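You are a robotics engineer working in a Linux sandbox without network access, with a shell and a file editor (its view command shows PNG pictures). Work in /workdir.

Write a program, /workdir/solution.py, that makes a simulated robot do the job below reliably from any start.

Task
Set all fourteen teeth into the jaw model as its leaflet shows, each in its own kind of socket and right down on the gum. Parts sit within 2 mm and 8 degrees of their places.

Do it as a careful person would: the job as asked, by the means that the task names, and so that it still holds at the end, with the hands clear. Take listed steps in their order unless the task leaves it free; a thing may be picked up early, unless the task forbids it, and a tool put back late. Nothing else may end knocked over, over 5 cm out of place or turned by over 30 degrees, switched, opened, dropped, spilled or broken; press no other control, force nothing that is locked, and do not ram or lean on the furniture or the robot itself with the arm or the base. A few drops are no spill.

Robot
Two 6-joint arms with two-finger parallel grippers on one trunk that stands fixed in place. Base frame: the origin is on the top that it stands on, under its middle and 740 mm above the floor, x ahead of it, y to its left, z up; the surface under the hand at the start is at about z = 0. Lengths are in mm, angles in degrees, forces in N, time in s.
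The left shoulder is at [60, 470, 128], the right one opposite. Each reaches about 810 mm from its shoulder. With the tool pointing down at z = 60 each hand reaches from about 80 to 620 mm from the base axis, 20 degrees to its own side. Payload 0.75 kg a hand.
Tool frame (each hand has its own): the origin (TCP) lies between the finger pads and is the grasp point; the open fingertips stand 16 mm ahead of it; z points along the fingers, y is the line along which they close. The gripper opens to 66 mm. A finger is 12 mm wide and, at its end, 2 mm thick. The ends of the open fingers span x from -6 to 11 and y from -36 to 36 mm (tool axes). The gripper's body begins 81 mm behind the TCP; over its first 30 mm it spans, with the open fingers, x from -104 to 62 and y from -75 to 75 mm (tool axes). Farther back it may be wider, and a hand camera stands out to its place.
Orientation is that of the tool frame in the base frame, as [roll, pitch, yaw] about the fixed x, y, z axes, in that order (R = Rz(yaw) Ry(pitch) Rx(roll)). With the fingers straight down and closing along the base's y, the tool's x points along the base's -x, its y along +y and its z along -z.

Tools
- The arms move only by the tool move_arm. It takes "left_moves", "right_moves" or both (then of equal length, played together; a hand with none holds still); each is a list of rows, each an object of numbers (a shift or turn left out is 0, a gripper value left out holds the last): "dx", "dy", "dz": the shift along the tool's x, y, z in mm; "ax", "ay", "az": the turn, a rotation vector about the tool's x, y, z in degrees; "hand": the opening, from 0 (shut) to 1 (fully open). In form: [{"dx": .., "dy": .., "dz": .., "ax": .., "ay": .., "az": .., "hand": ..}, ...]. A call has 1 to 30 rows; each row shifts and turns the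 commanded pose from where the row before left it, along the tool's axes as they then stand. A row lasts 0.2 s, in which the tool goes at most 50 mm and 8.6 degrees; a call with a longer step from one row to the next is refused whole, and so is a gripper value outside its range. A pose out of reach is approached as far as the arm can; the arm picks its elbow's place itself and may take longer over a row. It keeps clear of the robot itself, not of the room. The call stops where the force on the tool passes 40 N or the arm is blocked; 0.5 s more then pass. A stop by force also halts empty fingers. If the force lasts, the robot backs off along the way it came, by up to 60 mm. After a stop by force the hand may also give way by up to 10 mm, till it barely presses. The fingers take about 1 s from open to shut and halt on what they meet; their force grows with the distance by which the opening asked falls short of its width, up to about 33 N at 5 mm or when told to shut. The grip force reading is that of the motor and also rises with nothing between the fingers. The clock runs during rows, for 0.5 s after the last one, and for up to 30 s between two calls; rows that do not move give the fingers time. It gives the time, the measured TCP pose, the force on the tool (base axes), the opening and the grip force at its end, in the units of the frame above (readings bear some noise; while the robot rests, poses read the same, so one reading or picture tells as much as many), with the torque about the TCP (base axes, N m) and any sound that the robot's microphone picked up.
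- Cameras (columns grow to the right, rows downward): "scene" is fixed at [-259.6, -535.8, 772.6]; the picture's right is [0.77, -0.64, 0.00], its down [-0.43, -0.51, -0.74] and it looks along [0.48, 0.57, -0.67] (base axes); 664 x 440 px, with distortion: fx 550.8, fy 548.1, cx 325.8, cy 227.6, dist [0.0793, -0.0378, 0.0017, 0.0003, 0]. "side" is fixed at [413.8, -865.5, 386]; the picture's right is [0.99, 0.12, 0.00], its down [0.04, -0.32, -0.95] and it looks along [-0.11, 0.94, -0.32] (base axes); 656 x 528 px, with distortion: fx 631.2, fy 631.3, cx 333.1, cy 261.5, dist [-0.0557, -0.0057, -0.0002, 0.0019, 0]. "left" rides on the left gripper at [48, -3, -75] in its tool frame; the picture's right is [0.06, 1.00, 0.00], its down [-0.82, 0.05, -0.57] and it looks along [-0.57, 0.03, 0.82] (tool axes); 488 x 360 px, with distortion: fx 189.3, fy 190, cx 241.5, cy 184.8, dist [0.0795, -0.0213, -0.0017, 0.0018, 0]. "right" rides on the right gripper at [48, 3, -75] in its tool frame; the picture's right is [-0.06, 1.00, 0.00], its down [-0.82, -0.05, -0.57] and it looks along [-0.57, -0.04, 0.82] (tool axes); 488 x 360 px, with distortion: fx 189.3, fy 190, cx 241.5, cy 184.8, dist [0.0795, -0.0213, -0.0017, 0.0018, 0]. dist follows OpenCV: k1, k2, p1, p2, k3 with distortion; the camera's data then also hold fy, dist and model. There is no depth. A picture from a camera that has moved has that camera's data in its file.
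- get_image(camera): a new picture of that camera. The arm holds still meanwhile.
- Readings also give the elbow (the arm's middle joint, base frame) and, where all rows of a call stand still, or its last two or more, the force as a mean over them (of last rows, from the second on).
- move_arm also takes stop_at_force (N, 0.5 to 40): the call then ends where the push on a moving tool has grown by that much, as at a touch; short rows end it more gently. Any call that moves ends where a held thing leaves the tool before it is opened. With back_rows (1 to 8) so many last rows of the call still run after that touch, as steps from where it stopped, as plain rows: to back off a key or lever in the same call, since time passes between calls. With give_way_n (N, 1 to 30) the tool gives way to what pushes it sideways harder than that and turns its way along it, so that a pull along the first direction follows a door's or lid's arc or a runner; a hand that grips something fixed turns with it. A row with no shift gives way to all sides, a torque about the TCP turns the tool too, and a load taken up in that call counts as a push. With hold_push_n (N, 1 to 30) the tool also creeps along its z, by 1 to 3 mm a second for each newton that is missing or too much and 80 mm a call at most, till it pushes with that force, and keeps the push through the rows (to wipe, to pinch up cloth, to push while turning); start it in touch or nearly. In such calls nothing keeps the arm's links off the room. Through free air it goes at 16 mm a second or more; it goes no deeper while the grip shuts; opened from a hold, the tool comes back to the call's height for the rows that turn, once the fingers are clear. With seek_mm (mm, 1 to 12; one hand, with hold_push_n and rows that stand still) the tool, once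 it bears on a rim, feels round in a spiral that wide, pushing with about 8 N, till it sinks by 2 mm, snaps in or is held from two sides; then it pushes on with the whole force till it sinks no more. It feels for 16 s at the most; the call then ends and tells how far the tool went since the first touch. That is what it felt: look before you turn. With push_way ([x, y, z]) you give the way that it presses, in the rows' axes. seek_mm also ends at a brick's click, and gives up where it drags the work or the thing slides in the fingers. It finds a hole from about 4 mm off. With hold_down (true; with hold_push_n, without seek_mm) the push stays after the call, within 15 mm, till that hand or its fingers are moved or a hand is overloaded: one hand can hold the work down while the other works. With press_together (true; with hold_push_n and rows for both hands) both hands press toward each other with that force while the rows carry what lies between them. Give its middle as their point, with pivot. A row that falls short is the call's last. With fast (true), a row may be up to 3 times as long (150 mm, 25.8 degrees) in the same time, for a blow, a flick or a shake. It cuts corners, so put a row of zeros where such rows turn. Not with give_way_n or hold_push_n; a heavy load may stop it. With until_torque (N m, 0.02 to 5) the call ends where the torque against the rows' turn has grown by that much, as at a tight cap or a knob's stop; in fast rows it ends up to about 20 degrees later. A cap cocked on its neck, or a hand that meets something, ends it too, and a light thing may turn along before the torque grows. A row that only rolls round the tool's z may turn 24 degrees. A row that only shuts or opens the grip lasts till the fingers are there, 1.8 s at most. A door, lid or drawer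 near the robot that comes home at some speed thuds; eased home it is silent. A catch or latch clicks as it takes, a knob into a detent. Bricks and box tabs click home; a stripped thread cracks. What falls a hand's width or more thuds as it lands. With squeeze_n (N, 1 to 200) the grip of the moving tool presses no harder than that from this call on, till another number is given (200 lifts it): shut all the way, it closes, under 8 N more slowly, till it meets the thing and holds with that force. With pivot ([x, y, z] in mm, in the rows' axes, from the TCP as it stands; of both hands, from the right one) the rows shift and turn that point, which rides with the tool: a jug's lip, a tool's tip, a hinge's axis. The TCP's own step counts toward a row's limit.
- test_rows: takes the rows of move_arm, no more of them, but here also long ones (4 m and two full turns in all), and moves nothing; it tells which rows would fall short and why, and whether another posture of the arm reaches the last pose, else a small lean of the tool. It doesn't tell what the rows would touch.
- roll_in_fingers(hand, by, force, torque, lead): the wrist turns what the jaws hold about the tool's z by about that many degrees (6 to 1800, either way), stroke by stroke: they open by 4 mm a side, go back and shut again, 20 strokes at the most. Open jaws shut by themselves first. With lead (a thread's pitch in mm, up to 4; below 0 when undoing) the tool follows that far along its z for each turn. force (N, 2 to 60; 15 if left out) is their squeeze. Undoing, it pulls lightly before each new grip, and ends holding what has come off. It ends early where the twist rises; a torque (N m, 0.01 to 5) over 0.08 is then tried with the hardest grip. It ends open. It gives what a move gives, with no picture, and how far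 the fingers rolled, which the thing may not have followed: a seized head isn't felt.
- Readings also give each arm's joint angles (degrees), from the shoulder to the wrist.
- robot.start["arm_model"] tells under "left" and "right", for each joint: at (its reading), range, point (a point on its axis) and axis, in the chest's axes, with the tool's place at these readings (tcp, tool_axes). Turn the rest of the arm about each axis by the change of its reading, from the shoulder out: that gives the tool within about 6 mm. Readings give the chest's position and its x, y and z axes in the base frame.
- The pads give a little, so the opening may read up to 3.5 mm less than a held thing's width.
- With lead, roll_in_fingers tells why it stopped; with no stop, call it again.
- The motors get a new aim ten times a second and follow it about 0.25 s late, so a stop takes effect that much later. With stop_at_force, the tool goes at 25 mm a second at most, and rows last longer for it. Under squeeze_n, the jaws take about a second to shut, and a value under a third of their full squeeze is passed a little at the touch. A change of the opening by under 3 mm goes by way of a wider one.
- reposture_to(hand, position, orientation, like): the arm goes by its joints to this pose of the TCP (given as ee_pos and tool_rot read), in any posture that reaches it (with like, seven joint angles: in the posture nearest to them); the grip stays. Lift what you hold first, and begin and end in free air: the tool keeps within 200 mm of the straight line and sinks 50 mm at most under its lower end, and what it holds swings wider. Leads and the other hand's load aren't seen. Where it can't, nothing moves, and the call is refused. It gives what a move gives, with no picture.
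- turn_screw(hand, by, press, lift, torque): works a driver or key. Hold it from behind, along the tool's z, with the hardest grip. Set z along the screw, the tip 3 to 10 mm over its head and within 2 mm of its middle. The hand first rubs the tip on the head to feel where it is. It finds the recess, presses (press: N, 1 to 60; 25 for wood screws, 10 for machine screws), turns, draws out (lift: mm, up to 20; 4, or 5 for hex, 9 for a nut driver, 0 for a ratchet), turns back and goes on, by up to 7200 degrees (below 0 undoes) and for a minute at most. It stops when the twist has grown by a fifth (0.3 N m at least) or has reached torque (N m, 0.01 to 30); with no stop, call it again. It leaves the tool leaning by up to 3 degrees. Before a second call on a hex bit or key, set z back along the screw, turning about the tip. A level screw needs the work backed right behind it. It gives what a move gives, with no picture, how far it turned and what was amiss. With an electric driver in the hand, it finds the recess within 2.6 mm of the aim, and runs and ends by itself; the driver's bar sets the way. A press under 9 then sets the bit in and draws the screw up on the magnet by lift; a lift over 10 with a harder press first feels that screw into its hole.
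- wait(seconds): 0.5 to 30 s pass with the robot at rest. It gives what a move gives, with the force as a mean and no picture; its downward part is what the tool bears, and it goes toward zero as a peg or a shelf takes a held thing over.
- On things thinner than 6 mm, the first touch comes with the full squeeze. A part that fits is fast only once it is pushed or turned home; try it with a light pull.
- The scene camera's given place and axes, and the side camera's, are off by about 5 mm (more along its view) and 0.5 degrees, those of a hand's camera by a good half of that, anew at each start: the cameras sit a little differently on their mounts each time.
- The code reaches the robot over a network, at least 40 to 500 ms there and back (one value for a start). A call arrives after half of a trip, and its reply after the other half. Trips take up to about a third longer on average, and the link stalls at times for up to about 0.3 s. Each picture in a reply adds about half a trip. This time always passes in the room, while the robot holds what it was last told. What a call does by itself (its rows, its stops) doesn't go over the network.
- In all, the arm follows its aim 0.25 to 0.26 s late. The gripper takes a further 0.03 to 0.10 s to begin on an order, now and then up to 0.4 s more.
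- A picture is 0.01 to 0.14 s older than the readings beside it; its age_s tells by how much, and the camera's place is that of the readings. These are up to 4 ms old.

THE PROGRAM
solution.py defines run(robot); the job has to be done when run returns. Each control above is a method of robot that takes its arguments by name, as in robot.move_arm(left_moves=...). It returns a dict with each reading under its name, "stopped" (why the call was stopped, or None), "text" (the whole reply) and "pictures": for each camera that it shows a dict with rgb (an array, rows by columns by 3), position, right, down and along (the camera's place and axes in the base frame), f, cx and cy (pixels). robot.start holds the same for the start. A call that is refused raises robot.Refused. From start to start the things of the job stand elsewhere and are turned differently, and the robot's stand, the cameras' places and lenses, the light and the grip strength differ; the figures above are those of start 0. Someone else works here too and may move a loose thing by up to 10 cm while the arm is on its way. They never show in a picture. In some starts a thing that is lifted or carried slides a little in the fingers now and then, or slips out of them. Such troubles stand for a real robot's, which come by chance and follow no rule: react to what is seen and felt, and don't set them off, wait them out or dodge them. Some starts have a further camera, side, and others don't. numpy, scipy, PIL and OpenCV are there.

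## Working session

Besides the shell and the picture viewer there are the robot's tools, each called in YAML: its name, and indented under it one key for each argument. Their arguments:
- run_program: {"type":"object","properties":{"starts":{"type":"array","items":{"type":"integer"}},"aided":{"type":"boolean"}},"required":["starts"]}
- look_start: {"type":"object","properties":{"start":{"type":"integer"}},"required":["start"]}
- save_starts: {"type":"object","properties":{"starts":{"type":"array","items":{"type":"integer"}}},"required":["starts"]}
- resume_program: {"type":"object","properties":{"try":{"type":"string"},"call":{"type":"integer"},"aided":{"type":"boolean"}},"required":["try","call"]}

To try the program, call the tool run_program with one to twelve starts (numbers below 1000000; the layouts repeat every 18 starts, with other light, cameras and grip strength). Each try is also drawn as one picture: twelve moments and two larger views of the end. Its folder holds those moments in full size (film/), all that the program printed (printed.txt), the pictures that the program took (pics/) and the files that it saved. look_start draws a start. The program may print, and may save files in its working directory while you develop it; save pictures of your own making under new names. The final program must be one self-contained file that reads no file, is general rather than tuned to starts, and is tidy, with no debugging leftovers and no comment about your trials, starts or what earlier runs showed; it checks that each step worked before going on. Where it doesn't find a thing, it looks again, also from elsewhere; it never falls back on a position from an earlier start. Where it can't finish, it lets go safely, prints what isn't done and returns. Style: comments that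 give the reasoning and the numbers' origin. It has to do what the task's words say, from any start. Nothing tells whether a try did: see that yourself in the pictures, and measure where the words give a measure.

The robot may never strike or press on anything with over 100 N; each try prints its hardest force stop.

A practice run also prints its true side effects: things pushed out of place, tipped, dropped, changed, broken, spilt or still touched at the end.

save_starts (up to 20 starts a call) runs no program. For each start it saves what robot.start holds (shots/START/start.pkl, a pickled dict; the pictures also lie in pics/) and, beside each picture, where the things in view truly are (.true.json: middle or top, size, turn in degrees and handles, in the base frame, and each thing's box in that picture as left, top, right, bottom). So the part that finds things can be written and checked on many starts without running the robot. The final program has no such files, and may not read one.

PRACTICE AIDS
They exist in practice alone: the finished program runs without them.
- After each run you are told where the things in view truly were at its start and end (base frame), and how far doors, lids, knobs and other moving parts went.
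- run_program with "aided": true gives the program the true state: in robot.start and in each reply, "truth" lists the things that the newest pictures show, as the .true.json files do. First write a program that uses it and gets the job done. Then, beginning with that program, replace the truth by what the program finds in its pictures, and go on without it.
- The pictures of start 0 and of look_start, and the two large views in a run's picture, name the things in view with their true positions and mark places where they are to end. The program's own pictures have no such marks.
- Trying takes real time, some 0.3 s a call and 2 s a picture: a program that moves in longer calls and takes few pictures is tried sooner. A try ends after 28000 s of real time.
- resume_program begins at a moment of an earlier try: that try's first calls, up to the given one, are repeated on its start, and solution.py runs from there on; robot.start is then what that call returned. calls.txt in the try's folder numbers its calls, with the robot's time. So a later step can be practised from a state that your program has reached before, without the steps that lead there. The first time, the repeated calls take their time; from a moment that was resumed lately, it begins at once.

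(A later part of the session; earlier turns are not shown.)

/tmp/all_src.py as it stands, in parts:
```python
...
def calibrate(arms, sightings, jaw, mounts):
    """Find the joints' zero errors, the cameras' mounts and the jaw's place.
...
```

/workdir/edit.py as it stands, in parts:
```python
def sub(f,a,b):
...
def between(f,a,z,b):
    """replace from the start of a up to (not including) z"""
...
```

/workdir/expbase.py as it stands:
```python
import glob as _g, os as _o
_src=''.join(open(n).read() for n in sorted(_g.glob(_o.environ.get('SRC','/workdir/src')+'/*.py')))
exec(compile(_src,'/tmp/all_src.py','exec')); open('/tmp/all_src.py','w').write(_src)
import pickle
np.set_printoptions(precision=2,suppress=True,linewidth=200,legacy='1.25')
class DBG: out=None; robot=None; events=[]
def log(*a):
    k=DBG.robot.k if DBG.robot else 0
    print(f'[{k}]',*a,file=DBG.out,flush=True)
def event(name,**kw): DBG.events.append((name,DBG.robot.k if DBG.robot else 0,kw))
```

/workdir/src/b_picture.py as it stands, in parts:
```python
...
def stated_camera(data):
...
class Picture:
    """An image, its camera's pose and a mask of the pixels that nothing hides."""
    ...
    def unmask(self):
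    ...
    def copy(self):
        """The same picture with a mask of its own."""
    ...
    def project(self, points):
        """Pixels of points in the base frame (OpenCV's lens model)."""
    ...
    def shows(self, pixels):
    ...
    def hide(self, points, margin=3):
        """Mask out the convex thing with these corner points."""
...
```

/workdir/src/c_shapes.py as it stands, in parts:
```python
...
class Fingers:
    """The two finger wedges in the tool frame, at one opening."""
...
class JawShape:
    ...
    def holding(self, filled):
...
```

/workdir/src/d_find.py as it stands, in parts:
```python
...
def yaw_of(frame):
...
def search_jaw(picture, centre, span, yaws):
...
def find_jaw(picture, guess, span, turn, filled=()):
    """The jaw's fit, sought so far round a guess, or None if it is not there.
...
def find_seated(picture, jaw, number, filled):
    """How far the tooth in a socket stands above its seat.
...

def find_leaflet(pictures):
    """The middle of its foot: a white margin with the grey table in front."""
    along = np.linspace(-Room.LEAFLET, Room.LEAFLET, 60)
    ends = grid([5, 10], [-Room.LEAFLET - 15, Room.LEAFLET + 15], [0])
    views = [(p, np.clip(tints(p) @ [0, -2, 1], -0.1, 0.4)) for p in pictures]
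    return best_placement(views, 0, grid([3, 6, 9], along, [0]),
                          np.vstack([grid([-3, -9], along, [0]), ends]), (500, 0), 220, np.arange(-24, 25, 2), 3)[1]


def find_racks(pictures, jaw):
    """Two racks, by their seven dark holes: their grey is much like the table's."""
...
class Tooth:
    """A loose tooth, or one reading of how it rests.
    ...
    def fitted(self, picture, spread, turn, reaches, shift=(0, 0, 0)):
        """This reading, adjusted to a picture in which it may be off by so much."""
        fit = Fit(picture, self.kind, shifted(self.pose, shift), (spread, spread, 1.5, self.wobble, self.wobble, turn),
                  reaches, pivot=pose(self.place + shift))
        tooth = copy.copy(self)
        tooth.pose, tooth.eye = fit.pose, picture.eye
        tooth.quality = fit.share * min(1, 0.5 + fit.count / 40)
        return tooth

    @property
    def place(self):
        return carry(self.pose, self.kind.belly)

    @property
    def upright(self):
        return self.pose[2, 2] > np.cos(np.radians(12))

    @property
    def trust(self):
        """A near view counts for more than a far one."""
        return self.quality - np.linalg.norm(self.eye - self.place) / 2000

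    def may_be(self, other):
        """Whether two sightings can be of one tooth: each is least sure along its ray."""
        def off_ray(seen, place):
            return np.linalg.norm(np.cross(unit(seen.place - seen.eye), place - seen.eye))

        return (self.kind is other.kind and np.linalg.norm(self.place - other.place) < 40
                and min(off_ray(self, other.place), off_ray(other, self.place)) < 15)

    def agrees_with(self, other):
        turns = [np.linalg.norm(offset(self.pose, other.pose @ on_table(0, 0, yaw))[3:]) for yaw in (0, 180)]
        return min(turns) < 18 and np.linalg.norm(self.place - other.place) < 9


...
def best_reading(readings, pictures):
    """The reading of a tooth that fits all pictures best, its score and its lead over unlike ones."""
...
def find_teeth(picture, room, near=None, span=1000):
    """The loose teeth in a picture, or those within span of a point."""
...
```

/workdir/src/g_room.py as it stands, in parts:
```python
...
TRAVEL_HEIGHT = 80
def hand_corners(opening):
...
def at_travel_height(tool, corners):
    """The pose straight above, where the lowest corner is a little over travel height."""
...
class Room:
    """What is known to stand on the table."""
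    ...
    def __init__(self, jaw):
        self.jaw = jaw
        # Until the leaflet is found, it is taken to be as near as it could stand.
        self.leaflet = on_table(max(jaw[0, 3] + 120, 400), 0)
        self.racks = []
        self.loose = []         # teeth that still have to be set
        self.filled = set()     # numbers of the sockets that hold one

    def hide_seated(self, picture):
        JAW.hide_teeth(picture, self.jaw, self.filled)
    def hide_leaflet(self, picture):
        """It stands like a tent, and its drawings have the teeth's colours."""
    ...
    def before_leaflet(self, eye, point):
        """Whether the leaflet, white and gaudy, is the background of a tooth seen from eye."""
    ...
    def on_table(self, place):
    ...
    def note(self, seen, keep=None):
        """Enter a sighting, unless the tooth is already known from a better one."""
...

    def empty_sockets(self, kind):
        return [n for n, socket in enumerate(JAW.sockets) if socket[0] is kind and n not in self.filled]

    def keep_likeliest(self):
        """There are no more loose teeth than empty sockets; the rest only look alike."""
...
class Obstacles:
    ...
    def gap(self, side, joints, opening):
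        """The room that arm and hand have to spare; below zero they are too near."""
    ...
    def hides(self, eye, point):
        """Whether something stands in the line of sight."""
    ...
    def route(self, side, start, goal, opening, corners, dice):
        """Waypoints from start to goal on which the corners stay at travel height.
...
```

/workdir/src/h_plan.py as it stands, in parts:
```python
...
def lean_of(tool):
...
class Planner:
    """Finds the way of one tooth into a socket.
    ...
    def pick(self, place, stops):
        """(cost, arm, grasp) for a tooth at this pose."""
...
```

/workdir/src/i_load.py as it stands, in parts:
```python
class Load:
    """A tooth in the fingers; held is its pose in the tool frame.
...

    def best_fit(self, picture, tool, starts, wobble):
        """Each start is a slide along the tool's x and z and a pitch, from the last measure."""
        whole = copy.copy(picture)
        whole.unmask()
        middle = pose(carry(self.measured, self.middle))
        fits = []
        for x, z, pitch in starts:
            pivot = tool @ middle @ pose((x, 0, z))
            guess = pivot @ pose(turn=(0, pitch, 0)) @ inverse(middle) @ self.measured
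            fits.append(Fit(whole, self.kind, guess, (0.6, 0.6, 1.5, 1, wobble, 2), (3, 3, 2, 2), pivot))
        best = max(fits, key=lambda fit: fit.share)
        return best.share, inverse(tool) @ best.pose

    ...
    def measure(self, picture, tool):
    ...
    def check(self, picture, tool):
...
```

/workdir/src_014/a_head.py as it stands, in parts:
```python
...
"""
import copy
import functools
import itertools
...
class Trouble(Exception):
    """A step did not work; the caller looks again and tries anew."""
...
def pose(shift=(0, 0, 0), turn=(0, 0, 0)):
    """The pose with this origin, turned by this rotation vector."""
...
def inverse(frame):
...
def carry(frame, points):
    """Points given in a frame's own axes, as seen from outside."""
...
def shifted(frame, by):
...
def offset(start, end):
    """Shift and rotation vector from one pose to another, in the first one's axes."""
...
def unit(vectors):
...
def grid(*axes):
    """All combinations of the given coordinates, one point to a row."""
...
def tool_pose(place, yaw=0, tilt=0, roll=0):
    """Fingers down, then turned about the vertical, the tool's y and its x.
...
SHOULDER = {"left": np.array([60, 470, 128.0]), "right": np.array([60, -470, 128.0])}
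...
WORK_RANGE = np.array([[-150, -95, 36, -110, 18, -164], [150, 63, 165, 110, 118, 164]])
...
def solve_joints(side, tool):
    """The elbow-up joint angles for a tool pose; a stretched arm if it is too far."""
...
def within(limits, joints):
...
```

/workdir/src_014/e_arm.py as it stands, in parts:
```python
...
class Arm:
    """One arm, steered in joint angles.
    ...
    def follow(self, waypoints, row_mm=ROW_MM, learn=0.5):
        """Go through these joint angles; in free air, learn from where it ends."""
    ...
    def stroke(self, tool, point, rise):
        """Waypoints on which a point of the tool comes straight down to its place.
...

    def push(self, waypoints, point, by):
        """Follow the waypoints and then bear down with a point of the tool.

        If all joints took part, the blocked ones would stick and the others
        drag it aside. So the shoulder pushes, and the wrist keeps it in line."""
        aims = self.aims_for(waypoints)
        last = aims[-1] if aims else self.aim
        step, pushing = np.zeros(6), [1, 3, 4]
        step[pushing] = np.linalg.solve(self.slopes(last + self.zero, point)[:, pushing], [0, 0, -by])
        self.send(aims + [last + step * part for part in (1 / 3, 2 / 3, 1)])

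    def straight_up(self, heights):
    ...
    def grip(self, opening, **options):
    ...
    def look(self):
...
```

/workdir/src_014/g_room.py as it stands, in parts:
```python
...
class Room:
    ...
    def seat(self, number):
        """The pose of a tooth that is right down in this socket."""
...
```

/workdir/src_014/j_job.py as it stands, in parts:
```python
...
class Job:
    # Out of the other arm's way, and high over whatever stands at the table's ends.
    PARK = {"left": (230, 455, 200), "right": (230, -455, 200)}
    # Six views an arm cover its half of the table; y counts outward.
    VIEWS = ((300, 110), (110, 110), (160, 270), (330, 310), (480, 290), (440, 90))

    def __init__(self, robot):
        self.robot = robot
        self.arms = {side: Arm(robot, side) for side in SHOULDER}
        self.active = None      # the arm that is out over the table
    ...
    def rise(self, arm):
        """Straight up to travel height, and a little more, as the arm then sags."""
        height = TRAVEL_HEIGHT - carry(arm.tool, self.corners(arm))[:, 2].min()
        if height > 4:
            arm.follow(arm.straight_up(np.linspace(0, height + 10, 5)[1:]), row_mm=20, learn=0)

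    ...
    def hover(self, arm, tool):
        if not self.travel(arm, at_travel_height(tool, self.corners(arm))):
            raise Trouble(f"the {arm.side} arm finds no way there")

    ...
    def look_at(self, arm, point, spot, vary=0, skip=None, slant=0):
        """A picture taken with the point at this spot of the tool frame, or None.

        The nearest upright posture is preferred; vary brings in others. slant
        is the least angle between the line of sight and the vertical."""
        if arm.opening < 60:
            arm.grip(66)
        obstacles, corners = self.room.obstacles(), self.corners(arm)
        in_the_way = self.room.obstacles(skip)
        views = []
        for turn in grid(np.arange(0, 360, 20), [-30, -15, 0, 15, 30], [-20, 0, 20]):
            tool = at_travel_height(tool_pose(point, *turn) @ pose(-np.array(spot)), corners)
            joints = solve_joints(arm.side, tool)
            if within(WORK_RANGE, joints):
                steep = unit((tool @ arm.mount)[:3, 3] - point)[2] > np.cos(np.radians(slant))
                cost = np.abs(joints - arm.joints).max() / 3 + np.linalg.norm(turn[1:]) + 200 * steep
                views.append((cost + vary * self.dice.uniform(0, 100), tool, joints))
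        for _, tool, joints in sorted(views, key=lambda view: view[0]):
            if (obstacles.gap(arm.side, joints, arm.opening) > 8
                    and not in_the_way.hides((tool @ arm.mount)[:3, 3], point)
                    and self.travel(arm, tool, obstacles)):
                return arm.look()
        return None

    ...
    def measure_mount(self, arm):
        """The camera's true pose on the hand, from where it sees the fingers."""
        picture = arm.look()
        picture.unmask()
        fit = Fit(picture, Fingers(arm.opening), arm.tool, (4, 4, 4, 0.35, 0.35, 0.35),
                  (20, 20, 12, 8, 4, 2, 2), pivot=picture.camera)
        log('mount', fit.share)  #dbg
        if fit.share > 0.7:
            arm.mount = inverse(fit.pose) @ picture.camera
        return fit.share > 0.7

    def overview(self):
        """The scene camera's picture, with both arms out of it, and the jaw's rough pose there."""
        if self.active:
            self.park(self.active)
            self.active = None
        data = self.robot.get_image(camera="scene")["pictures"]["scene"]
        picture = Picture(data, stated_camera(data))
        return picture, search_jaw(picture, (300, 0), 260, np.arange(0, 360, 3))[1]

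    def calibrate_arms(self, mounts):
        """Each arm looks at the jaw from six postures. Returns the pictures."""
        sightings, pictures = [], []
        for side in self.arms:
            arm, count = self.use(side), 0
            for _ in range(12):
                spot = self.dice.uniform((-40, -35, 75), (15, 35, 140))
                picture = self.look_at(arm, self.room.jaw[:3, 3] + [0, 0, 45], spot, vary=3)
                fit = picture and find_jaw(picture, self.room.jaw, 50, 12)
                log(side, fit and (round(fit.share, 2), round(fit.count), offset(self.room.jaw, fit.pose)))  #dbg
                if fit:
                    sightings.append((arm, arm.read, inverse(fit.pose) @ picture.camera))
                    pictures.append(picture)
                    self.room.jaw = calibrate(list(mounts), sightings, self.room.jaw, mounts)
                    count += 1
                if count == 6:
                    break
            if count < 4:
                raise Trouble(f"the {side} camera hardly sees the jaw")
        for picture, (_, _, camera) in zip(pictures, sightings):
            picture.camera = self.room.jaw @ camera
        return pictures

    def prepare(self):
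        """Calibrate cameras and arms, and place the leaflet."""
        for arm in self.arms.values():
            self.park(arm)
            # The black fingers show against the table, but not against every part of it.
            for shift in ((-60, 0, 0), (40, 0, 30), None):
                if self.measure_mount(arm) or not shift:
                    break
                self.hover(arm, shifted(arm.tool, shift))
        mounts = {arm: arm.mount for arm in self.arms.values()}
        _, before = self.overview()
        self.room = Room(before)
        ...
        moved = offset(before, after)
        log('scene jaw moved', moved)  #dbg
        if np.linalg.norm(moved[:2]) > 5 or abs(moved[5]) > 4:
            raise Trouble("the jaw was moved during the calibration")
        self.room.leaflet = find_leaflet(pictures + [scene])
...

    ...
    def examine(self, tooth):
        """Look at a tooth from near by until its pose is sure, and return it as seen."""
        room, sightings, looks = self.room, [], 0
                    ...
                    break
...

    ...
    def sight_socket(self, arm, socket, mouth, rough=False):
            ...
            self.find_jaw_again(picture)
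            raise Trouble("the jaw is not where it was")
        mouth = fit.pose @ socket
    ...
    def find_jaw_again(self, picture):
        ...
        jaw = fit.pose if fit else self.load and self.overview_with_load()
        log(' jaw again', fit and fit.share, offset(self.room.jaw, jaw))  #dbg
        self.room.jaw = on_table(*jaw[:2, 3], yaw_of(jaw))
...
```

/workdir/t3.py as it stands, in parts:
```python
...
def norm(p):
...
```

```bash
cd /workdir; cat > src/j_place.py <<'EOF'
# ------------------------------------------------ getting about and looking

class Workplace:
    """The two arms in the room. One at a time is out over the table."""

    # Out of the other arm's way, and high over whatever stands at the table's ends.
    PARK = {"left": (230, 455, 200), "right": (230, -455, 200)}
    # Six views an arm cover its half of the table; y counts outward.
    VIEWS = ((300, 110), (110, 110), (160, 270), (330, 310), (480, 290), (440, 90))

    def __init__(self, robot):
        self.robot = robot
        self.arms = {side: Arm(robot, side) for side in SHOULDER}
        self.active = self.arms["right"]
        self.load = None        # what the active arm's fingers hold
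        self.room = Room(on_table(300, 0))
        self.dice = np.random.default_rng(0)

    def corners(self, arm):
        corners = hand_corners(arm.opening)
        if self.load and arm is self.active:
            corners = np.vstack([corners, carry(self.load.held, self.load.kind.solid)])
        return corners

    def rise(self, arm):
        """Straight up to travel height, and a little more, as the arm then sags."""
        height = TRAVEL_HEIGHT - carry(arm.tool, self.corners(arm))[:, 2].min()
        if height > 4:
            arm.follow(arm.straight_up(np.linspace(0, height + 10, 5)[1:]), row_mm=20, learn=0)

    def travel(self, arm, tool):
        """Go to travel height over a pose; False if there is no way."""
        corners = self.corners(arm)
        goal = solve_joints(arm.side, at_travel_height(tool, corners))
        way = self.room.obstacles().route(arm.side, arm.joints, goal, arm.opening, corners, self.dice)
        if way:
            arm.follow(way)
        return bool(way)

    def hover(self, arm, tool):
        if not self.travel(arm, tool):
            raise Trouble(f"the {arm.side} arm finds no way there")

    def park(self, arm):
        home = tool_pose(self.PARK[arm.side])
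        if np.linalg.norm(offset(arm.tool, home)) > 25:
            self.rise(arm)
            self.hover(arm, home)

    def use(self, side):
        if self.active.side != side:
            self.park(self.active)
            self.active = self.arms[side]
        return self.active

    def sides(self, point=None):
        """Both arms: first the one on the point's side, or else the active one."""
        first = self.active.side if point is None else "left" if point[1] > 0 else "right"
        return sorted(self.arms, key=lambda side: side != first)

    def look_at(self, arm, point, spot, dislike, skip=None):
        """A picture taken with the point at this spot of the tool frame, or None.

        The nearest upright posture is preferred. dislike gives a further
        cost, in degrees of lean, for each place that the camera could have."""
        if arm.opening < 60:
            arm.grip(66)
        obstacles, in_the_way = self.room.obstacles(), self.room.obstacles(skip)
        corners, views = self.corners(arm), []
        for turn in grid(np.arange(0, 360, 20), [-30, -15, 0, 15, 30], [-20, 0, 20]):
            tool = at_travel_height(tool_pose(point, *turn) @ pose(-np.array(spot)), corners)
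            joints, eye = solve_joints(arm.side, tool), (tool @ arm.mount)[:3, 3]
            if within(WORK_RANGE, joints):
                cost = np.abs(joints - arm.joints).max() / 3 + np.linalg.norm(turn[1:]) + dislike(eye)
                views.append((cost, tool, joints, eye))
        free = (tool for _, tool, joints, eye in sorted(views, key=lambda view: view[0])
                if obstacles.gap(arm.side, joints, arm.opening) > 8 and not in_the_way.hides(eye, point))
        return arm.look() if any(self.travel(arm, tool) for tool in itertools.islice(free, 8)) else None

    def at_random(self, most):
        """A dislike that brings in other postures than the nearest."""
        return lambda eye: self.dice.uniform(0, most)

    def overview(self):
        """The scene camera's picture, with both arms out of it, and the jaw's rough pose there."""
        self.park(self.active)
        data = self.robot.get_image(camera="scene")["pictures"]["scene"]
        picture = Picture(data, stated_camera(data))
        return picture, search_jaw(picture, (300, 0), 260, np.arange(0, 360, 3))[1]

    def measure_mount(self, arm):
        """The camera's true pose on the hand, from where it sees the fingers.

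        They are black and show against the table, but not against every part of it."""
        for shift in ((0, 0, 0), (-60, 0, 0), (40, 0, 30)):
            if any(shift):
                self.hover(arm, shifted(arm.tool, shift))
            picture = arm.look()
            picture.unmask()
            fit = Fit(picture, Fingers(arm.opening), arm.tool, (4, 4, 4, 0.35, 0.35, 0.35),
                      (20, 20, 12, 8, 4, 2, 2), pivot=picture.camera)
            log('mount', fit.share)  #dbg
            if fit.share > 0.7:
                arm.mount = inverse(fit.pose) @ picture.camera
                return

    def calibrate_arms(self):
        """Each arm looks at the jaw from six postures. Returns the pictures."""
        mounts = {arm: arm.mount for arm in self.arms.values()}
        sightings, pictures = [], []
        for side in self.arms:
            arm, count = self.use(side), 0
            for _ in range(12):
                spot = self.dice.uniform((-40, -35, 75), (15, 35, 140))
                picture = self.look_at(arm, self.room.jaw[:3, 3] + [0, 0, 45], spot, self.at_random(300))
                fit = picture and find_jaw(picture, self.room.jaw, 50, 12)
                log(side, fit and (round(fit.share, 2), round(fit.count), offset(self.room.jaw, fit.pose)))  #dbg
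                if fit:
                    sightings.append((arm, arm.read, inverse(fit.pose) @ picture.camera))
                    pictures.append(picture)
                    self.room.jaw = calibrate(list(mounts), sightings, self.room.jaw, mounts)
                    count += 1
                if count == 6:
                    break
            if count < 4:
                raise Trouble(f"the {side} camera hardly sees the jaw")
        for picture, (_, _, camera) in zip(pictures, sightings):
            picture.camera = self.room.jaw @ camera
        return pictures

    def prepare(self):
        """Calibrate cameras and arms, and find what stands on the table."""
        for arm in self.arms.values():
            self.park(arm)
            self.measure_mount(arm)
        _, before = self.overview()
        self.room = Room(before)
        pictures = self.calibrate_arms()
        scene, after = self.overview()
        moved = offset(before, after)
        log('scene jaw moved', moved)  #dbg
        if np.linalg.norm(moved[:2]) > 5 or abs(moved[5]) > 4:
            raise Trouble("the jaw was moved during the calibration")
        self.room.leaflet = find_leaflet(pictures + [scene])
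        log('leaflet', self.room.leaflet[:2, 3], yaw_of(self.room.leaflet))  #dbg
        self.survey(vary=0)

    def survey(self, vary):
        """Look over the whole table and list anew what is on it; vary (0 to 1) alters the views."""
        room, pictures = self.room, []
        for side in self.sides():
            arm, outward = self.use(side), np.sign(SHOULDER[side][1])
            for x, y in self.VIEWS:
                point = np.array([x, outward * y, 45]) + vary * self.dice.uniform(-40, 40, 3) * [1, 1, 0]
                pictures.append(self.look_at(arm, point, (-10, 0, 130), self.at_random(100 * vary)))
        pictures = [picture for picture in pictures if picture]
        if len(pictures) < len(self.VIEWS):
            raise Trouble("too little of the table can be seen")
        room.leaflet = find_leaflet(pictures)
        for picture in pictures:
            room.hide_leaflet(picture)
        room.racks = find_racks(pictures, room.jaw)
        room.loose = []
        for picture in pictures:
            for tooth in find_teeth(picture, room):
                room.note(tooth)
        room.keep_likeliest()
        log('survey', len(pictures), 'leaflet', room.leaflet[:2, 3], yaw_of(room.leaflet), len(room.loose), [(t.kind.name[0], *t.place[:2].round().astype(int).tolist(), round(float(t.quality), 2)) for t in room.loose])  #dbg

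    def search(self, point):
        """Look round the place where a tooth went missing."""
        for side in self.sides(point):
            pictures = [self.look_at(self.use(side), np.r_[point[:2], 45], (-10, 0, 130), self.at_random(most))
                        for most in (0, 200)]
            for picture in filter(None, pictures):
                for tooth in find_teeth(picture, self.room, point, 200):
                    log(' search', tooth.kind.name, tooth.place, round(tooth.quality, 2))  #dbg
                    self.room.note(tooth)
            if any(pictures):
                return

    def examine(self, tooth):
        """Look at a tooth from near by until its pose is sure, and return it as seen."""
        room, pictures, readings = self.room, [], [tooth]

        def dislike(eye):
            # Seen too steeply, a molar's crown hides its root.
            steep = unit(eye - tooth.place)[2] > np.cos(np.radians(33))
            return 200 * steep + 60 * room.before_leaflet(eye, tooth.place) + sameness(eye, pictures, tooth.place)

        for side in self.sides(tooth.place):
            while len(pictures) < (4 if len(readings) > 1 else 2):
                picture = self.look_at(self.use(side), tooth.place, (-55, 0, 70), dislike, tooth)
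                if not picture:
                    break
                pictures.append(picture)
                found = find_teeth(picture, room, tooth.place, 90)
                seen = min((other for other in found if other.kind is tooth.kind and other.apart(tooth) < 30),
                           key=tooth.apart, default=None)
                log(' examine', side, tooth.place, seen and (seen.place, round(seen.quality, 2), 'tilt', round(180 - lean_of(seen.pose))), 'others', len(found))  #dbg
                for other in found:
                    if other is not seen:
                        room.note(other, keep=tooth)
                if seen and seen.upright and seen.quality > 0.88:
                    return room.replace(tooth, seen)
                readings += [seen] + seen.rivals if seen else []
                if len(pictures) > 1:
                    best, score, lead = best_reading(readings, pictures)
                    log('  best', best.place, 'tilt', round(180 - lean_of(best.pose)), round(score, 2), round(lead, 2))  #dbg
                    # A tooth that stays unclear is at last taken as it fits best.
                    if score > 0.75 and (lead > 0.04 or len(pictures) == 4):
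                        return room.replace(tooth, best)
        if len(readings) > 1:
            room.replace(tooth, max(readings[1:], key=lambda reading: reading.quality))
            raise Trouble(f"the {tooth.kind.name} at {tooth.place.round()} is unclear")
        room.loose.remove(tooth)
        room.lost_at = tooth.place
        raise Trouble(f"the {tooth.kind.name} at {tooth.place.round()} is gone")

    def sight_jaw(self, picture, spot, guess=None):
        """The jaw's pose as this picture has it, truest at one spot of the jaw.

        guess is the like from a picture near by. The jaw is loose: if it is not
        where it was, it is sought anew, up to 100 mm away, and the step fails."""
        room = self.room
        start, spread, reaches = ((room.jaw, (4, 4, 2, 0.6, 0.6, 1.2), (10, 8, 6, 4, 3, 2, 2)) if guess is None
                                  else (guess, (2, 2, 1, 0.4, 0.4, 0.6), (6, 4, 3, 2, 2)))
        fit = Fit(picture, JAW.holding(room.filled), start, spread, reaches, pivot=start @ spot)
        log(' jaw', round(fit.share, 2), round(fit.count), fit.change, fit.doubt[:3])  #dbg
        if fit.share < 0.65 or fit.count < 40:
            fit = find_jaw(picture, room.jaw, 110, 30, room.filled)
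            jaw = fit.pose if fit else self.overview()[1]
            log(' jaw again', fit and fit.share, offset(room.jaw, jaw))  #dbg
            room.jaw = on_table(*jaw[:2, 3], yaw_of(jaw))
            raise Trouble("the jaw is not where it was")
        there = fit.pose @ spot
        room.jaw = on_table(*there[:2, 3], yaw_of(there), JAW.TOP) @ inverse(spot)
        return fit.pose

    def inspect(self, numbers):
        """How far the teeth in these sockets stand above their seats; infinity for none.

        One sight of a seated tooth settles it, anything else takes two.
        Sockets that no view shows are left out."""
        room, pictures, heights = self.room, [], {number: [] for number in numbers}
        middle = on_table(0, 0, 0, JAW.TOP)

        def open_questions():
            return [n for n, seen in heights.items() if len(seen) < 2 and min(seen, default=np.inf) > SEATED]

        def dislike(eye):
            # Height shows best at a slant, and from across the row no neighbour is in the way.
            across = [abs(unit(carry(inverse(JAW.seat(room.jaw, n)), eye) - [0, 0, 30])[1]) for n in open_questions()]
            return -250 * np.mean(across) + sameness(eye, pictures, room.jaw[:3, 3])

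        for side in np.repeat(self.sides(), 3):
            point = room.jaw[:3, 3] + [0, 0, 45]
            picture = open_questions() and self.look_at(self.use(side), point, (-70, 0, 70), dislike)
            if picture:
                pictures.append(picture)
                jaw = self.sight_jaw(picture, middle)
                for number in open_questions():
                    height = find_seated(picture, jaw, number, room.filled)
                    heights[number] += [] if height is None else [height]
                log(' inspect', side, {n: np.round(h, 1).tolist() for n, h in heights.items()})  #dbg
        return {number: min(seen) for number, seen in heights.items() if seen}


def sameness(eye, pictures, point):
    """The cost of looking at a point from nearly where it has been seen already."""
    return 150 * sum(unit(eye - point) @ unit(picture.eye - point) > np.cos(np.radians(30)) for picture in pictures)


EOF
rm src/j_job.py
cat > src/k_job.py <<'EOF'
# ------------------------------------------------------------------ the job

# A tooth may stand 2 mm high. Seated ones are measured to about 1 mm at a
# slant, and to about 2 mm from where the hand is after letting go.
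SEATED, SEATED_FROM_ABOVE = 1.5, 2.5


class Job(Workplace):
    def __init__(self, robot):
        super().__init__(robot)
        self.failed = []        # arm and tool pose of each attempt that did not work
        self.doubted = set()    # sockets that have to be looked at before going on
        self.pressed = []       # sockets whose tooth had to be pressed down, once for each time
        self.high = set()       # and those where that did not help
        self.waiting = None     # the tooth that was last put down to be gripped anew
        self.surveys = 0

    @contextlib.contextmanager
    def attempt(self, side, tool):
        self.failed.append((side, tool))
        yield
        self.failed.pop()

    # ---- taking a tooth

    def fetch(self, tooth, aside=False):
        """Pick a tooth up, either to set it or only to move it aside."""
        tooth.failures += 1
        tooth = self.examine(tooth)
        # With each failure the planner may cut things finer.
        planner = Planner(self.room, tooth, self.failed, min(tooth.failures - 1, 3), endwise=tooth.failures > 2)
        for stops in (-1,) if aside else (0, 1, 2):
            cost, *plan = planner.pick(tooth.pose, stops)
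            if plan:
                side, grasp = plan
                log(' plan', stops, round(cost, 1), side, 'lean', round(lean_of(tooth.pose @ grasp)))  #dbg
                with self.attempt(side, tooth.pose @ grasp):
                    return self.pick_up(self.use(side), tooth, grasp, stops)
        neighbours = [other for other in self.room.loose if other is not tooth and other.apart(tooth) < 70]
        if neighbours and tooth.failures > 1 and not aside:
            return self.fetch(min(neighbours, key=lambda other: other.apart(tooth) + 20 * other.failures), aside=True)
        raise Trouble(f"no grip fits the {tooth.kind.name} at {tooth.place.round()}")

    def pick_up(self, arm, tooth, grasp, stops):
        name, width = tooth.kind.name, tooth.kind.width(inverse(grasp))
        tool, obstacles = tooth.pose @ grasp, self.room.obstacles(skip=tooth)
        way = [solve_joints(arm.side, shifted(tool, (0, 0, z))) for z in (0, 12, 28)]
        play = next((p for p in (16, 12) if all(obstacles.gap(arm.side, q, width + p) > 0 for q in way)), PLAY)
        arm.grip(width + play)
        self.hover(arm, tool)

        # The rehearsal ends just over the tooth, where a picture shares the errors of the grip.
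        clear = max(38, tooth.top + 9 - carry(tool, FINGERTIPS)[2])
        arm.rehearse(shifted(tool, (0, 0, clear)), FINGERTIPS, 25, 1.5, learn=0.7)
        picture = arm.look()
        self.room.hide_seated(picture)
        seen = max((tooth.fitted(picture, 5, 3, (8, 6, 4, 3, 2, 2), shift)
                    for shift in grid([-6, 0, 6], [-6, 0, 6], [0])), key=lambda seen: seen.quality)
        log(' hover', round(seen.quality, 2), seen.place - tooth.place, offset(tooth.pose, seen.pose)[3:])  #dbg
        if seen.quality < 0.65:
            raise Trouble(f"the {name} is not where it was seen")
        tooth.pose = seen.pose

        tool = tooth.pose @ grasp
        tool = shifted(tool, (0, 0, max(0, 1.5 - carry(tool, hand_corners(arm.opening))[:, 2].min())))
        for _ in range(2):
            arm.follow(arm.stroke(tool, FINGERTIPS, 30), learn=0.3)
            miss = carry(arm.tool, FINGERTIPS) - carry(tool, FINGERTIPS)
            if miss[2] > 5 or np.linalg.norm(miss[:2]) < 3.5:
                break
        # Fingers that stay high have landed on something.
        if miss[2] > 5 or np.linalg.norm(miss[:2]) > 5:
            raise Trouble(f"the fingers came down {miss.round()} mm off the {name}")
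        arm.grip(0)
        log(' grip', miss, arm.opening, round(width, 1))  #dbg
        # The pads give, so a held tooth reads about 2 mm narrower than it is.
        if abs(arm.opening - (width - 2)) > 3.5:
            arm.grip(width + play)
            raise Trouble(f"the fingers missed the {name}")
        self.room.loose.remove(tooth)
        self.load = Load(tooth, arm.tool, stops)
        self.rise(arm)

    # ---- setting it

    def check_grip(self, arm):
        """Fingers that close much farther than the tooth is wide have lost it."""
        load = self.load
        if arm.reply["stopped"]:
            arm.grip(0)
        if arm.opening < 0.6 * load.kind.width(load.held):
            self.load, self.room.lost_at = None, arm.tool[:3, 3]
            if np.linalg.norm((arm.tool - self.room.jaw)[:2, 3]) < 130:
                self.doubted.update(self.room.empty_sockets(load.kind))
            raise Trouble(f"the {load.kind.name} has slipped out of the fingers")

    def see_load(self, arm):
        """Measure how the tooth sits in the fingers; returns the picture with it masked out."""
        self.check_grip(arm)
        picture = arm.look()
        self.load.check(picture, arm.tool)
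        event('inhand', side=arm.side, tool=arm.tool, camera=picture.camera, kind=self.load.kind.name, gripped=self.load.measured, held=self.load.held, clean=False, opening=arm.opening)  #dbg
        picture.hide(carry(arm.tool @ self.load.held, self.load.kind.solid))
        return picture

    def deliver(self):
        """Take the held tooth to a socket, or else to where it can be gripped anew."""
        arm, load = self.active, self.load
        self.check_grip(arm)
        self.rise(arm)
        load.goes += 1
        if not load.known:
            # Where it stood, the bare table lies behind the tooth and shows its outline best.
            if np.linalg.norm((arm.tool - load.origin)[:2, 3]) > 15:
                self.travel(arm, load.origin)
            before = load.measured  #dbg
            load.measure(arm.look(), arm.tool)
            event('inhand', side=arm.side, tool=arm.tool, camera=arm.tool @ arm.mount, kind=load.kind.name, gripped=before, held=load.held, clean=True, opening=arm.opening)  #dbg
        # A little more is allowed than when the grip was chosen, as no grip is exact.
        planner = Planner(self.room, load.tooth, self.failed, 2 + min(load.tooth.failures - 1, 3))
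        hopeful = load.stops >= 0 and load.misses < 6 and load.goes < 6
        for stops in (0, 1, 2, -1) if hopeful else (-1,):
            cost, *plan = planner.deliver(arm.side, load.held, stops)
            if plan:
                number, place = plan
                log(' deliver', stops, round(cost, 1), number, place[:3, 3])  #dbg
                target = place if number is None else self.room.jaw @ place @ pose((0, 0, -JAW.DEPTH))
                with self.attempt(arm.side, target @ inverse(load.held)):
                    return self.put_down(arm, place) if number is None else self.insert(arm, number, place)
        back = load.origin @ load.held
        return self.put_down(arm, shifted(back, (0, 0, load.tooth.bottom - carry(back, load.kind.solid)[:, 2].min())))

    def let_go(self, arm):
        opening, self.load = self.load.kind.width(self.load.held) + PLAY - 1, None
        arm.grip(opening)
        self.rise(arm)

    def put_down(self, arm, place):
        load, tooth = self.load, Tooth(self.load.kind, place)
        self.hover(arm, place @ inverse(load.held))
        if load.goes < 8:
            picture = self.see_load(arm)
            picture.hide(carry(arm.tool @ load.held, load.kind.solid), 10)
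            for other in find_teeth(picture, self.room, tooth.place, 60):
                if other.quality > 0.8 and other.apart(tooth) < 32:
                    self.room.note(other)
                    raise Trouble("the place for the tooth is taken")
        tool = place @ inverse(load.held)
        arm.rehearse(shifted(tool, (0, 0, 12)), load.foot, 25, 3, learn=0.7)
        # The table's height is known to 2 mm, so the push goes a little farther.
        arm.push(arm.stroke(tool, load.foot, 16), load.foot, 3)
        tooth.pose = arm.tool @ load.held
        tooth.failures = load.tooth.failures - (load.stops != 0 and load.goes < 4)
        log(' put down', offset(place, tooth.pose), arm.force)  #dbg
        self.room.loose.append(tooth)
        self.waiting = tooth
        self.let_go(arm)

    def insert(self, arm, number, socket):
        """Tooth and socket are measured in the same picture, so that its errors cancel."""
        load, room, jaw = self.load, self.room, self.room.jaw

        def over(height, aside=0):
            return shifted(jaw @ socket, (0, 0, height)) @ inverse(load.held) @ pose((aside, 0, 0))

        def root():
            return offset(jaw @ socket, arm.tool @ load.held)

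        self.hover(arm, over(0))
        jaw = self.sight_jaw(self.see_load(arm), socket)
        arm.follow(arm.stroke(over(8), load.foot, 25), learn=0.7)
        # The chamfers take up 2 mm. Along the tool's x the camera judges least well,
        # with a bias of 0.8 mm, so after a miss the aim is moved to either side.
        for aside in (-0.8, -2.2, 0.6):
            jaw = self.sight_jaw(self.see_load(arm), socket, jaw)
            arm.rehearse(over(5, aside), load.foot, 16, 1)
            log('  rehearse', root())  #dbg
            arm.push(arm.stroke(over(0, aside), load.foot, 16), load.foot, 7)
            log('  push', root(), arm.force)  #dbg
            if -5.5 < root()[2] < -1.2:     # on the chamfers, which need more to draw the hand in
                arm.push([], load.foot, 5)
                log('  push2', root(), arm.force)  #dbg
            if root()[2] < -5.5:
                break
            log('  MISS')  #dbg
            load.misses += 1
            arm.follow(arm.straight_up([6, 12]), row_mm=8, learn=0)
        else:
            load.known = False
            raise Trouble(f"the {load.kind.name} does not go into its socket")

        # Under load the arm bends, so it has to go about a millimetre deeper than the tooth.
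        arm.push(arm.straight_up(-(JAW.DEPTH + 1 + root()[2]) * np.array([0.25, 0.5, 0.75, 1])), load.foot, 3)
        log('  home', root(), arm.force)  #dbg
        if root()[2] > 0.5 - JAW.DEPTH:
            arm.push([], load.foot, 5)
            log('  home2', root(), arm.force)  #dbg
        if root()[2] > 5 - JAW.DEPTH or np.linalg.norm(root()[:2]) > 5:
            load.known = False
            raise Trouble(f"the {load.kind.name} sticks in its socket")
        event('seated', number=number, socket=socket, mouth=jaw @ socket, held=load.held, side=arm.side, tool=arm.tool)  #dbg
        room.filled.add(number)
        self.doubted.add(number)
        self.let_go(arm)
        picture = arm.look()
        height = find_seated(picture, self.sight_jaw(picture, socket), number, room.filled)
        log('  confirm', number, height)  #dbg
        if height is not None and height < SEATED_FROM_ABOVE:
            self.doubted.remove(number)

    def press(self, number, height):
        """Push a tooth down with the fingertips astride its top."""
        opening, obstacles = 5, self.room.obstacles(skip=number)
        top = JAW.seat(self.room.jaw, number) @ pose((0, 0, JAW.sockets[number][0].height + height))
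        for tilt, side, yaw in itertools.product((0, 15, -15, 30, -30), self.sides(), (0, 180)):
            tool = top @ tool_pose((0, 0, 0), yaw, tilt) @ pose(-FINGERTIPS)
            joints = solve_joints(side, tool)
            if within(WORK_RANGE, joints) and obstacles.gap(side, joints, opening) > 0:
                arm = self.use(side)
                arm.grip(opening)
                self.hover(arm, tool)
                arm.rehearse(shifted(tool, (0, 0, 6)), FINGERTIPS, 16, 1.5, learn=0.7)
                arm.push(arm.stroke(tool, FINGERTIPS, 16), FINGERTIPS, height + 8)
                log(' press', number, height, carry(arm.tool, FINGERTIPS) - top[:3, 3], arm.force)  #dbg
                return self.rise(arm)

    def settle_doubts(self):
        """Enter what the doubted sockets show, and press down what stands high."""
        room, heights = self.room, self.inspect(self.doubted)
        self.doubted = set()
        for number, height in heights.items():
            self.high.discard(number)
            if height > JAW.DEPTH - 4:      # no tooth, or one that has not got past the chamfers
                if number in room.filled:
                    print(f"A {JAW.sockets[number][0].name} is not in its socket.")
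                    room.filled.remove(number)
                    room.lost_at = JAW.seat(room.jaw, number)[:3, 3]
                continue
            room.filled.add(number)
            if height > SEATED:
                self.high.add(number)
                if self.pressed.count(number) < 2:
                    self.doubted.add(number)
        for number in sorted(self.doubted):
            self.pressed.append(number)
            self.press(number, heights[number])

    # ---- the whole job

    def choose(self, kind):
        """A tooth that waits to be gripped anew comes first, then those far out, which one arm alone reaches."""
        teeth = sorted((tooth for tooth in self.room.loose if tooth.kind is kind), key=lambda tooth: -tooth.trust)
        return min(teeth[:len(self.room.empty_sockets(kind))], default=None, key=lambda tooth: (
            tooth.failures, tooth is not self.waiting, -abs(tooth.place[1] - self.room.jaw[1, 3])))

    def step(self, kind):
        """Do the next thing toward filling the sockets of one kind; False if there is none."""
        room = self.room
        if self.load:
            self.deliver()
            return True
        self.rise(self.active)
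        if self.doubted:
            self.settle_doubts()
        elif room.lost_at is not None:
            point, room.lost_at = room.lost_at, None
            self.search(point)
        elif tooth := self.choose(kind):
            log('==', kind.name, tooth.place, 't', self.active.reply['time_s'])  #dbg
            self.fetch(tooth)
        elif room.empty_sockets(kind) and self.surveys < 6:
            self.surveys += 1
            self.doubted.update(room.empty_sockets(kind))
            self.settle_doubts()
            if room.empty_sockets(kind):
                self.survey(vary=1)
        else:
            return False
        return True

    def fill(self, kind):
        """If all goes well, a tooth takes two to six steps."""
        for _ in range(10 + 12 * len(self.room.empty_sockets(kind))):
            try:
                if not self.step(kind):
                    return
            except Trouble as trouble:
                print(f"Trying again: {trouble}.")

    def insist(self, action, tries):
        for _ in range(tries):
            try:
                action()
                return True
            except Trouble as trouble:
                print(f"Trying again: {trouble}.")
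        return False

    def clear_away(self):
        if self.load:
            self.load.stops = -1
            self.deliver()
        self.park(self.active)

    def work(self):
        if self.insist(self.prepare, 4):
            for _ in range(3):
                for kind in KINDS:
                    self.fill(kind)
                # A last look at every socket: later work may have disturbed earlier.
                self.doubted = set(range(len(JAW.sockets)))
                self.fill(KINDS[-1])
                if len(self.room.filled) == len(JAW.sockets):
                    break
        self.insist(self.clear_away, 10)
        wanting = [f"a {kind.name} {'stands too high' if number in self.room.filled else 'is not set'}"
                   for number, (kind, _) in enumerate(JAW.sockets)
                   if number in self.high or number not in self.room.filled]
        print(f"Not done: {', '.join(wanting)}." if wanting else "All fourteen teeth are set.")


def run(robot):
    Job(robot).work()
EOF
cat > /tmp/e.py <<'EOF'
from edit import sub
sub('a_head.py','import copy\n','import contextlib\nimport copy\n')
sub('d_find.py','''    @property
    def upright(self):''','''    @property
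    def top(self):
        return carry(self.pose, self.kind.solid)[:, 2].max()

    @property
    def bottom(self):
        return carry(self.pose, self.kind.solid)[:, 2].min()

    @property
    def upright(self):''')
sub('d_find.py','''    def may_be(self, other):''','''    def apart(self, other):
        return np.linalg.norm(self.place - other.place)

    def may_be(self, other):''')
sub('d_find.py','np.linalg.norm(self.place - other.place) < 40','self.apart(other) < 40')
sub('d_find.py','np.linalg.norm(self.place - other.place) < 9','self.apart(other) < 9')
sub('e_arm.py','''    def push(self, waypoints, point, by):''','''    def rehearse(self, tool, point, rise, enough, learn=0.5):
        """Strokes that end in free air and teach the arm its friction there, until one ends near enough."""
        for _ in range(3):
            self.follow(self.stroke(tool, point, rise), learn=learn)
            if np.linalg.norm((carry(self.tool, point) - carry(tool, point))[:2]) < enough:
                return

    def push(self, waypoints, point, by):''')
sub('g_room.py','''        self.filled = set()     # numbers of the sockets that hold one
''','''        self.filled = set()     # numbers of the sockets that hold one
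        self.lost_at = None     # where a tooth was last seen before it went missing
''')
sub('g_room.py','''    def empty_sockets(self, kind):''','''    def replace(self, tooth, seen):
        seen.failures = tooth.failures
        self.loose[self.loose.index(tooth)] = seen
        return seen

    def empty_sockets(self, kind):''')
sub('i_load.py','''    def best_fit(self''','''    @property
    def foot(self):
        return self.held[:3, 3]

    def best_fit(self''')
EOF
cat edit.py; PYTHONPATH=/workdir python /tmp/e.py; python -c "import expbase"; cat replay.py t15.py around.sh
```

```text
def sub(f,a,b):
    p='/workdir/src/'+f; s=open(p).read(); assert s.count(a)==1,(f,a[:60],s.count(a)); open(p,'w').write(s.replace(a,b))
def between(f,a,z,b):
    """replace from the start of a up to (not including) z"""
    p='/workdir/src/'+f; s=open(p).read(); assert s.count(a)==1,(f,a[:60],s.count(a)); i=s.index(a); j=s.index(z,i) if z else len(s); open(p,'w').write(s[:i]+b+s[j:])
import sys,glob; sys.path.insert(0,'/workdir')
import expbase as E, rec, os
from expbase import *
def replay(run,hook=None,upto=None,out=None):
    """runs the current code over a record; returns job"""
    run=glob.glob(f'/workdir/runs/{run}')[0]
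    robot=rec.Rec(None,run+'/rec.pkl',out=None); E.DBG.robot=robot; E.DBG.out=out or open(os.devnull,'w'); E.DBG.events=[]
    if upto: robot.old=robot.old[:upto+1]
    job=E.Job(robot)
    if hook: hook(job,robot)
    try: job.work()
    except rec.End as e: pass
    return job,robot
from expbase import *
import time
def P(d): p=Picture.__new__(Picture); p.__dict__.update(d); return p
for name,ps,jaw,leaf,truth in pickle.load(open('surveys.pkl','rb')):
    ps=[P(d) for d in ps]; t=time.time(); racks=find_racks(ps,jaw); t1=time.time()
    R=Room(jaw); R.leaflet=leaf; R.racks=racks
    for p in ps:
        for th in find_teeth(p,R): R.note(th)
    R.keep_likeliest(); T=[t for t in truth if t['name'].endswith('tooth')]; out=[]
    for tt in T:
        th=min((x for x in R.loose if tt['name'].startswith(x.kind.name)),key=lambda x:np.linalg.norm(x.place[:2]-tt['centre'][:2]))
        e=np.linalg.norm(th.place[:2]-tt['centre'][:2]); tl=180-lean_of(th.pose)
        if e>9 or tt['tilt'] or tl>8: out.append((th.kind.name[0],round(e),tt['tilt'],round(tl),round(th.quality,2)))
    print(name,[(*q[:2,3].round(),round(yaw_of(q))) for q in racks],round(t1-t,1),round(time.time()-t1,1),len(R.loose),out)
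#!/bin/bash
# around.sh run pattern before after
grep -m${5:-1} -B$3 -A$4 -E "$2" /workdir/runs/$1/log.txt | sed -E 's/array\(//g; s/  +/ /g' | cut -c1-170
```

```bash
cd /workdir; cat > t16.py <<'EOF'
from expbase import *
def P(d): p=Picture.__new__(Picture); p.__dict__.update(d); return p
for name,ps,jaw,leaf,truth in pickle.load(open('surveys.pkl','rb')):
    if '7' not in name.split('/')[-1].split('_')[-1] and not name.endswith('7'): continue
    print(name)
    ps=[P(d) for d in ps]; ims=[]
    T=[t for t in truth if t['name'].endswith('tooth')]
    print([(t['name'][:3],t['centre']) for t in T])
    for p in ps:
        px=p.project(np.array([[286,407,20.]]))[0]
        if 0<px[0]<488 and 0<px[1]<360:
            im=p.rgb.astype(np.uint8).copy(); im[p.clear==0]//=2; cv2.circle(im,tuple(px.astype(int)),20,(255,0,0),1); ims.append(im); print(p.eye,px,unit(p.eye-[286,407,20])[2])
    while len(ims)%2: ims.append(0*ims[0])
    cv2.imwrite('v/a.png',np.vstack([np.hstack(ims[i:i+2]) for i in range(0,len(ims),2)])[...,::-1])
EOF
python t16.py; python - <<'EOF'
import json,glob
import numpy as np
for s in range(18):
    f=glob.glob(f'/workdir/shots/{s}/**/*scene*.true.json',recursive=True)
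    d=json.load(open(f[0])); d=d if isinstance(d,list) else d.get('things',d)
    T=np.array([t['centre'] for t in d if t['name'].endswith('tooth')])
    print(s,len(T),T.min(0)[:2],T.max(0)[:2],[(t['name'][:6],t['centre'][:2]) for t in d if 'jaw' in t['name']])
EOF
```

```text
014_start7
[('inc', [478.0, 27.0, 23.0]), ('inc', [136.0, -74.0, 23.0]), ('can', [107.0, -17.0, 25.0]), ('pre', [89.0, 227.0, 21.0]), ('pre', [286.0, 407.0, 21.0]), ('mol', [415.0, 247.0, 21.0]), ('mol', [141.0, 205.0, 21.0]), ('inc', [464.0, -124.0, 23.0]), ('inc', [448.0, 173.0, 23.0]), ('can', [445.0, -67.0, 25.0]), ('pre', [256.0, -241.0, 21.0]), ('pre', [462.0, 105.0, 21.0]), ('mol', [467.0, -22.0, 21.0]), ('mol', [148.0, 58.0, 21.0])]
[ 303.82 -164.41  250.8 ] [224.48 311.69] 0.3743589533758989
[ 318.17 -367.73  246.58] [309.94 339.54] 0.28048539259602934
0 14 [  88. -385.] [476. 311.] [('jaw mo', [352.0, -56.0])]
1 14 [ 117. -310.] [473. 291.] [('jaw mo', [298.0, 34.0])]
2 14 [  86. -211.] [462. 345.] [('jaw mo', [303.0, 10.0])]
3 14 [ 107. -303.] [446. 357.] [('jaw mo', [303.0, 10.0])]
4 14 [ 104. -303.] [468. 323.] [('jaw mo', [304.0, -8.0])]
5 14 [ 119. -332.] [471. 377.] [('jaw mo', [303.0, 10.0])]
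6 14 [ 124. -320.] [485. 371.] [('jaw mo', [321.0, 10.0])]
7 14 [  89. -241.] [478. 407.] [('jaw mo', [303.0, 110.0])]
8 14 [  59. -306.] [483. 347.] [('jaw mo', [310.0, 24.0])]
9 14 [ 109. -328.] [462. 333.] [('jaw mo', [303.0, 22.0])]
10 14 [ 102. -285.] [467. 345.] [('jaw mo', [305.0, 17.0])]
11 14 [  67. -307.] [582. 345.] [('jaw mo', [273.0, 4.0])]
12 14 [  29. -280.] [455. 368.] [('jaw mo', [266.0, 31.0])]
13 14 [  57. -274.] [474. 304.] [('jaw mo', [304.0, 5.0])]
14 14 [ 192. -254.] [507. 395.] [('jaw mo', [170.0, 60.0])]
15 14 [  89. -302.] [513. 335.] [('jaw mo', [303.0, 10.0])]
16 14 [  87. -310.] [474. 362.] [('jaw mo', [291.0, -4.0])]
17 14 [  69. -283.] [414. 347.] [('jaw mo', [261.0, -7.0])]
```

View /workdir/v/a.png

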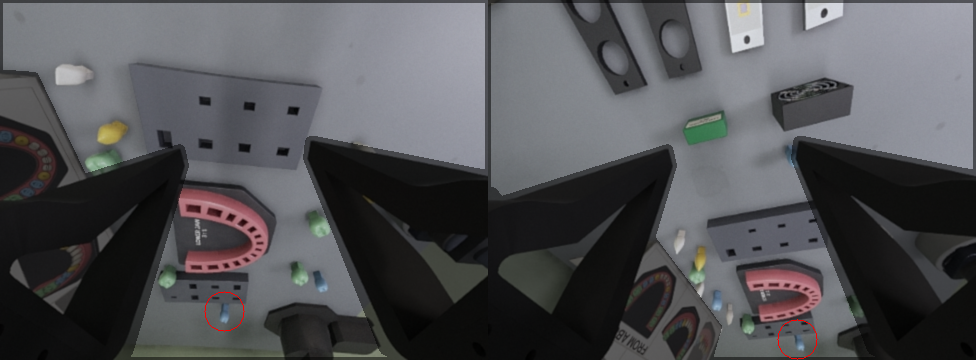

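```bash
cd /workdir; cat > /tmp/e.py <<'EOF'
from edit import sub,between
sub('j_place.py','''    # Six views an arm cover its half of the table; y counts outward.
    VIEWS = ((300, 110), (110, 110), (160, 270), (330, 310), (480, 290), (440, 90))
''','')
between('j_place.py','    def survey(self, vary):','        room.leaflet = find_leaflet(pictures)\n        for picture','''    def scan(self, side, vary):
        """Pictures that together show an arm's half of the table, each aimed where most is still unseen."""
        arm, pictures = self.use(side), []
        unseen = grid(np.arange(30, 601, 30), np.sign(SHOULDER[side][1]) * np.arange(15, 436, 30), [20])
        x, y, _ = carry(inverse(self.room.leaflet), unseen).T
        unseen = unseen[(x < -15) | (np.abs(y) > Room.LEAFLET + 30)]
        while len(unseen) > 3 and len(pictures) < 10:
            apart = np.linalg.norm(unseen[:, None] - unseen, axis=2)
            best = np.exp(-(apart / 90) ** 2).sum(1).argmax()
            picture = self.look_at(arm, unseen[best] + [0, 0, 25], (-10, 0, 130), self.at_random(vary))
            done = apart[best] < (20 if picture else 70)
            if picture:
                pictures.append(picture)
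                # A tooth is found if all of it shows, at less than 48 degrees from the vertical.
                whole = picture.shows(picture.project(unseen[:, None] + grid([-20, 20], [-20, 20], [0]))).all(1)
                done |= whole & (unit(picture.eye - unseen)[:, 2] > np.cos(np.radians(48)))
            log(' scan', side, unseen[best], bool(picture), len(unseen), done.sum())  #dbg
            unseen = unseen[~done]
        return pictures

    def survey(self, vary):
        """Look over the whole table and list anew what is on it."""
        room = self.room
        pictures = [picture for side in self.sides() for picture in self.scan(side, vary)]
        if len(pictures) < 6:
            raise Trouble("too little of the table can be seen")
''')
sub('k_job.py','self.survey(vary=1)','self.survey(vary=100)')
EOF
PYTHONPATH=/workdir python /tmp/e.py; python -c "import expbase"
```

```text
(no output)
```

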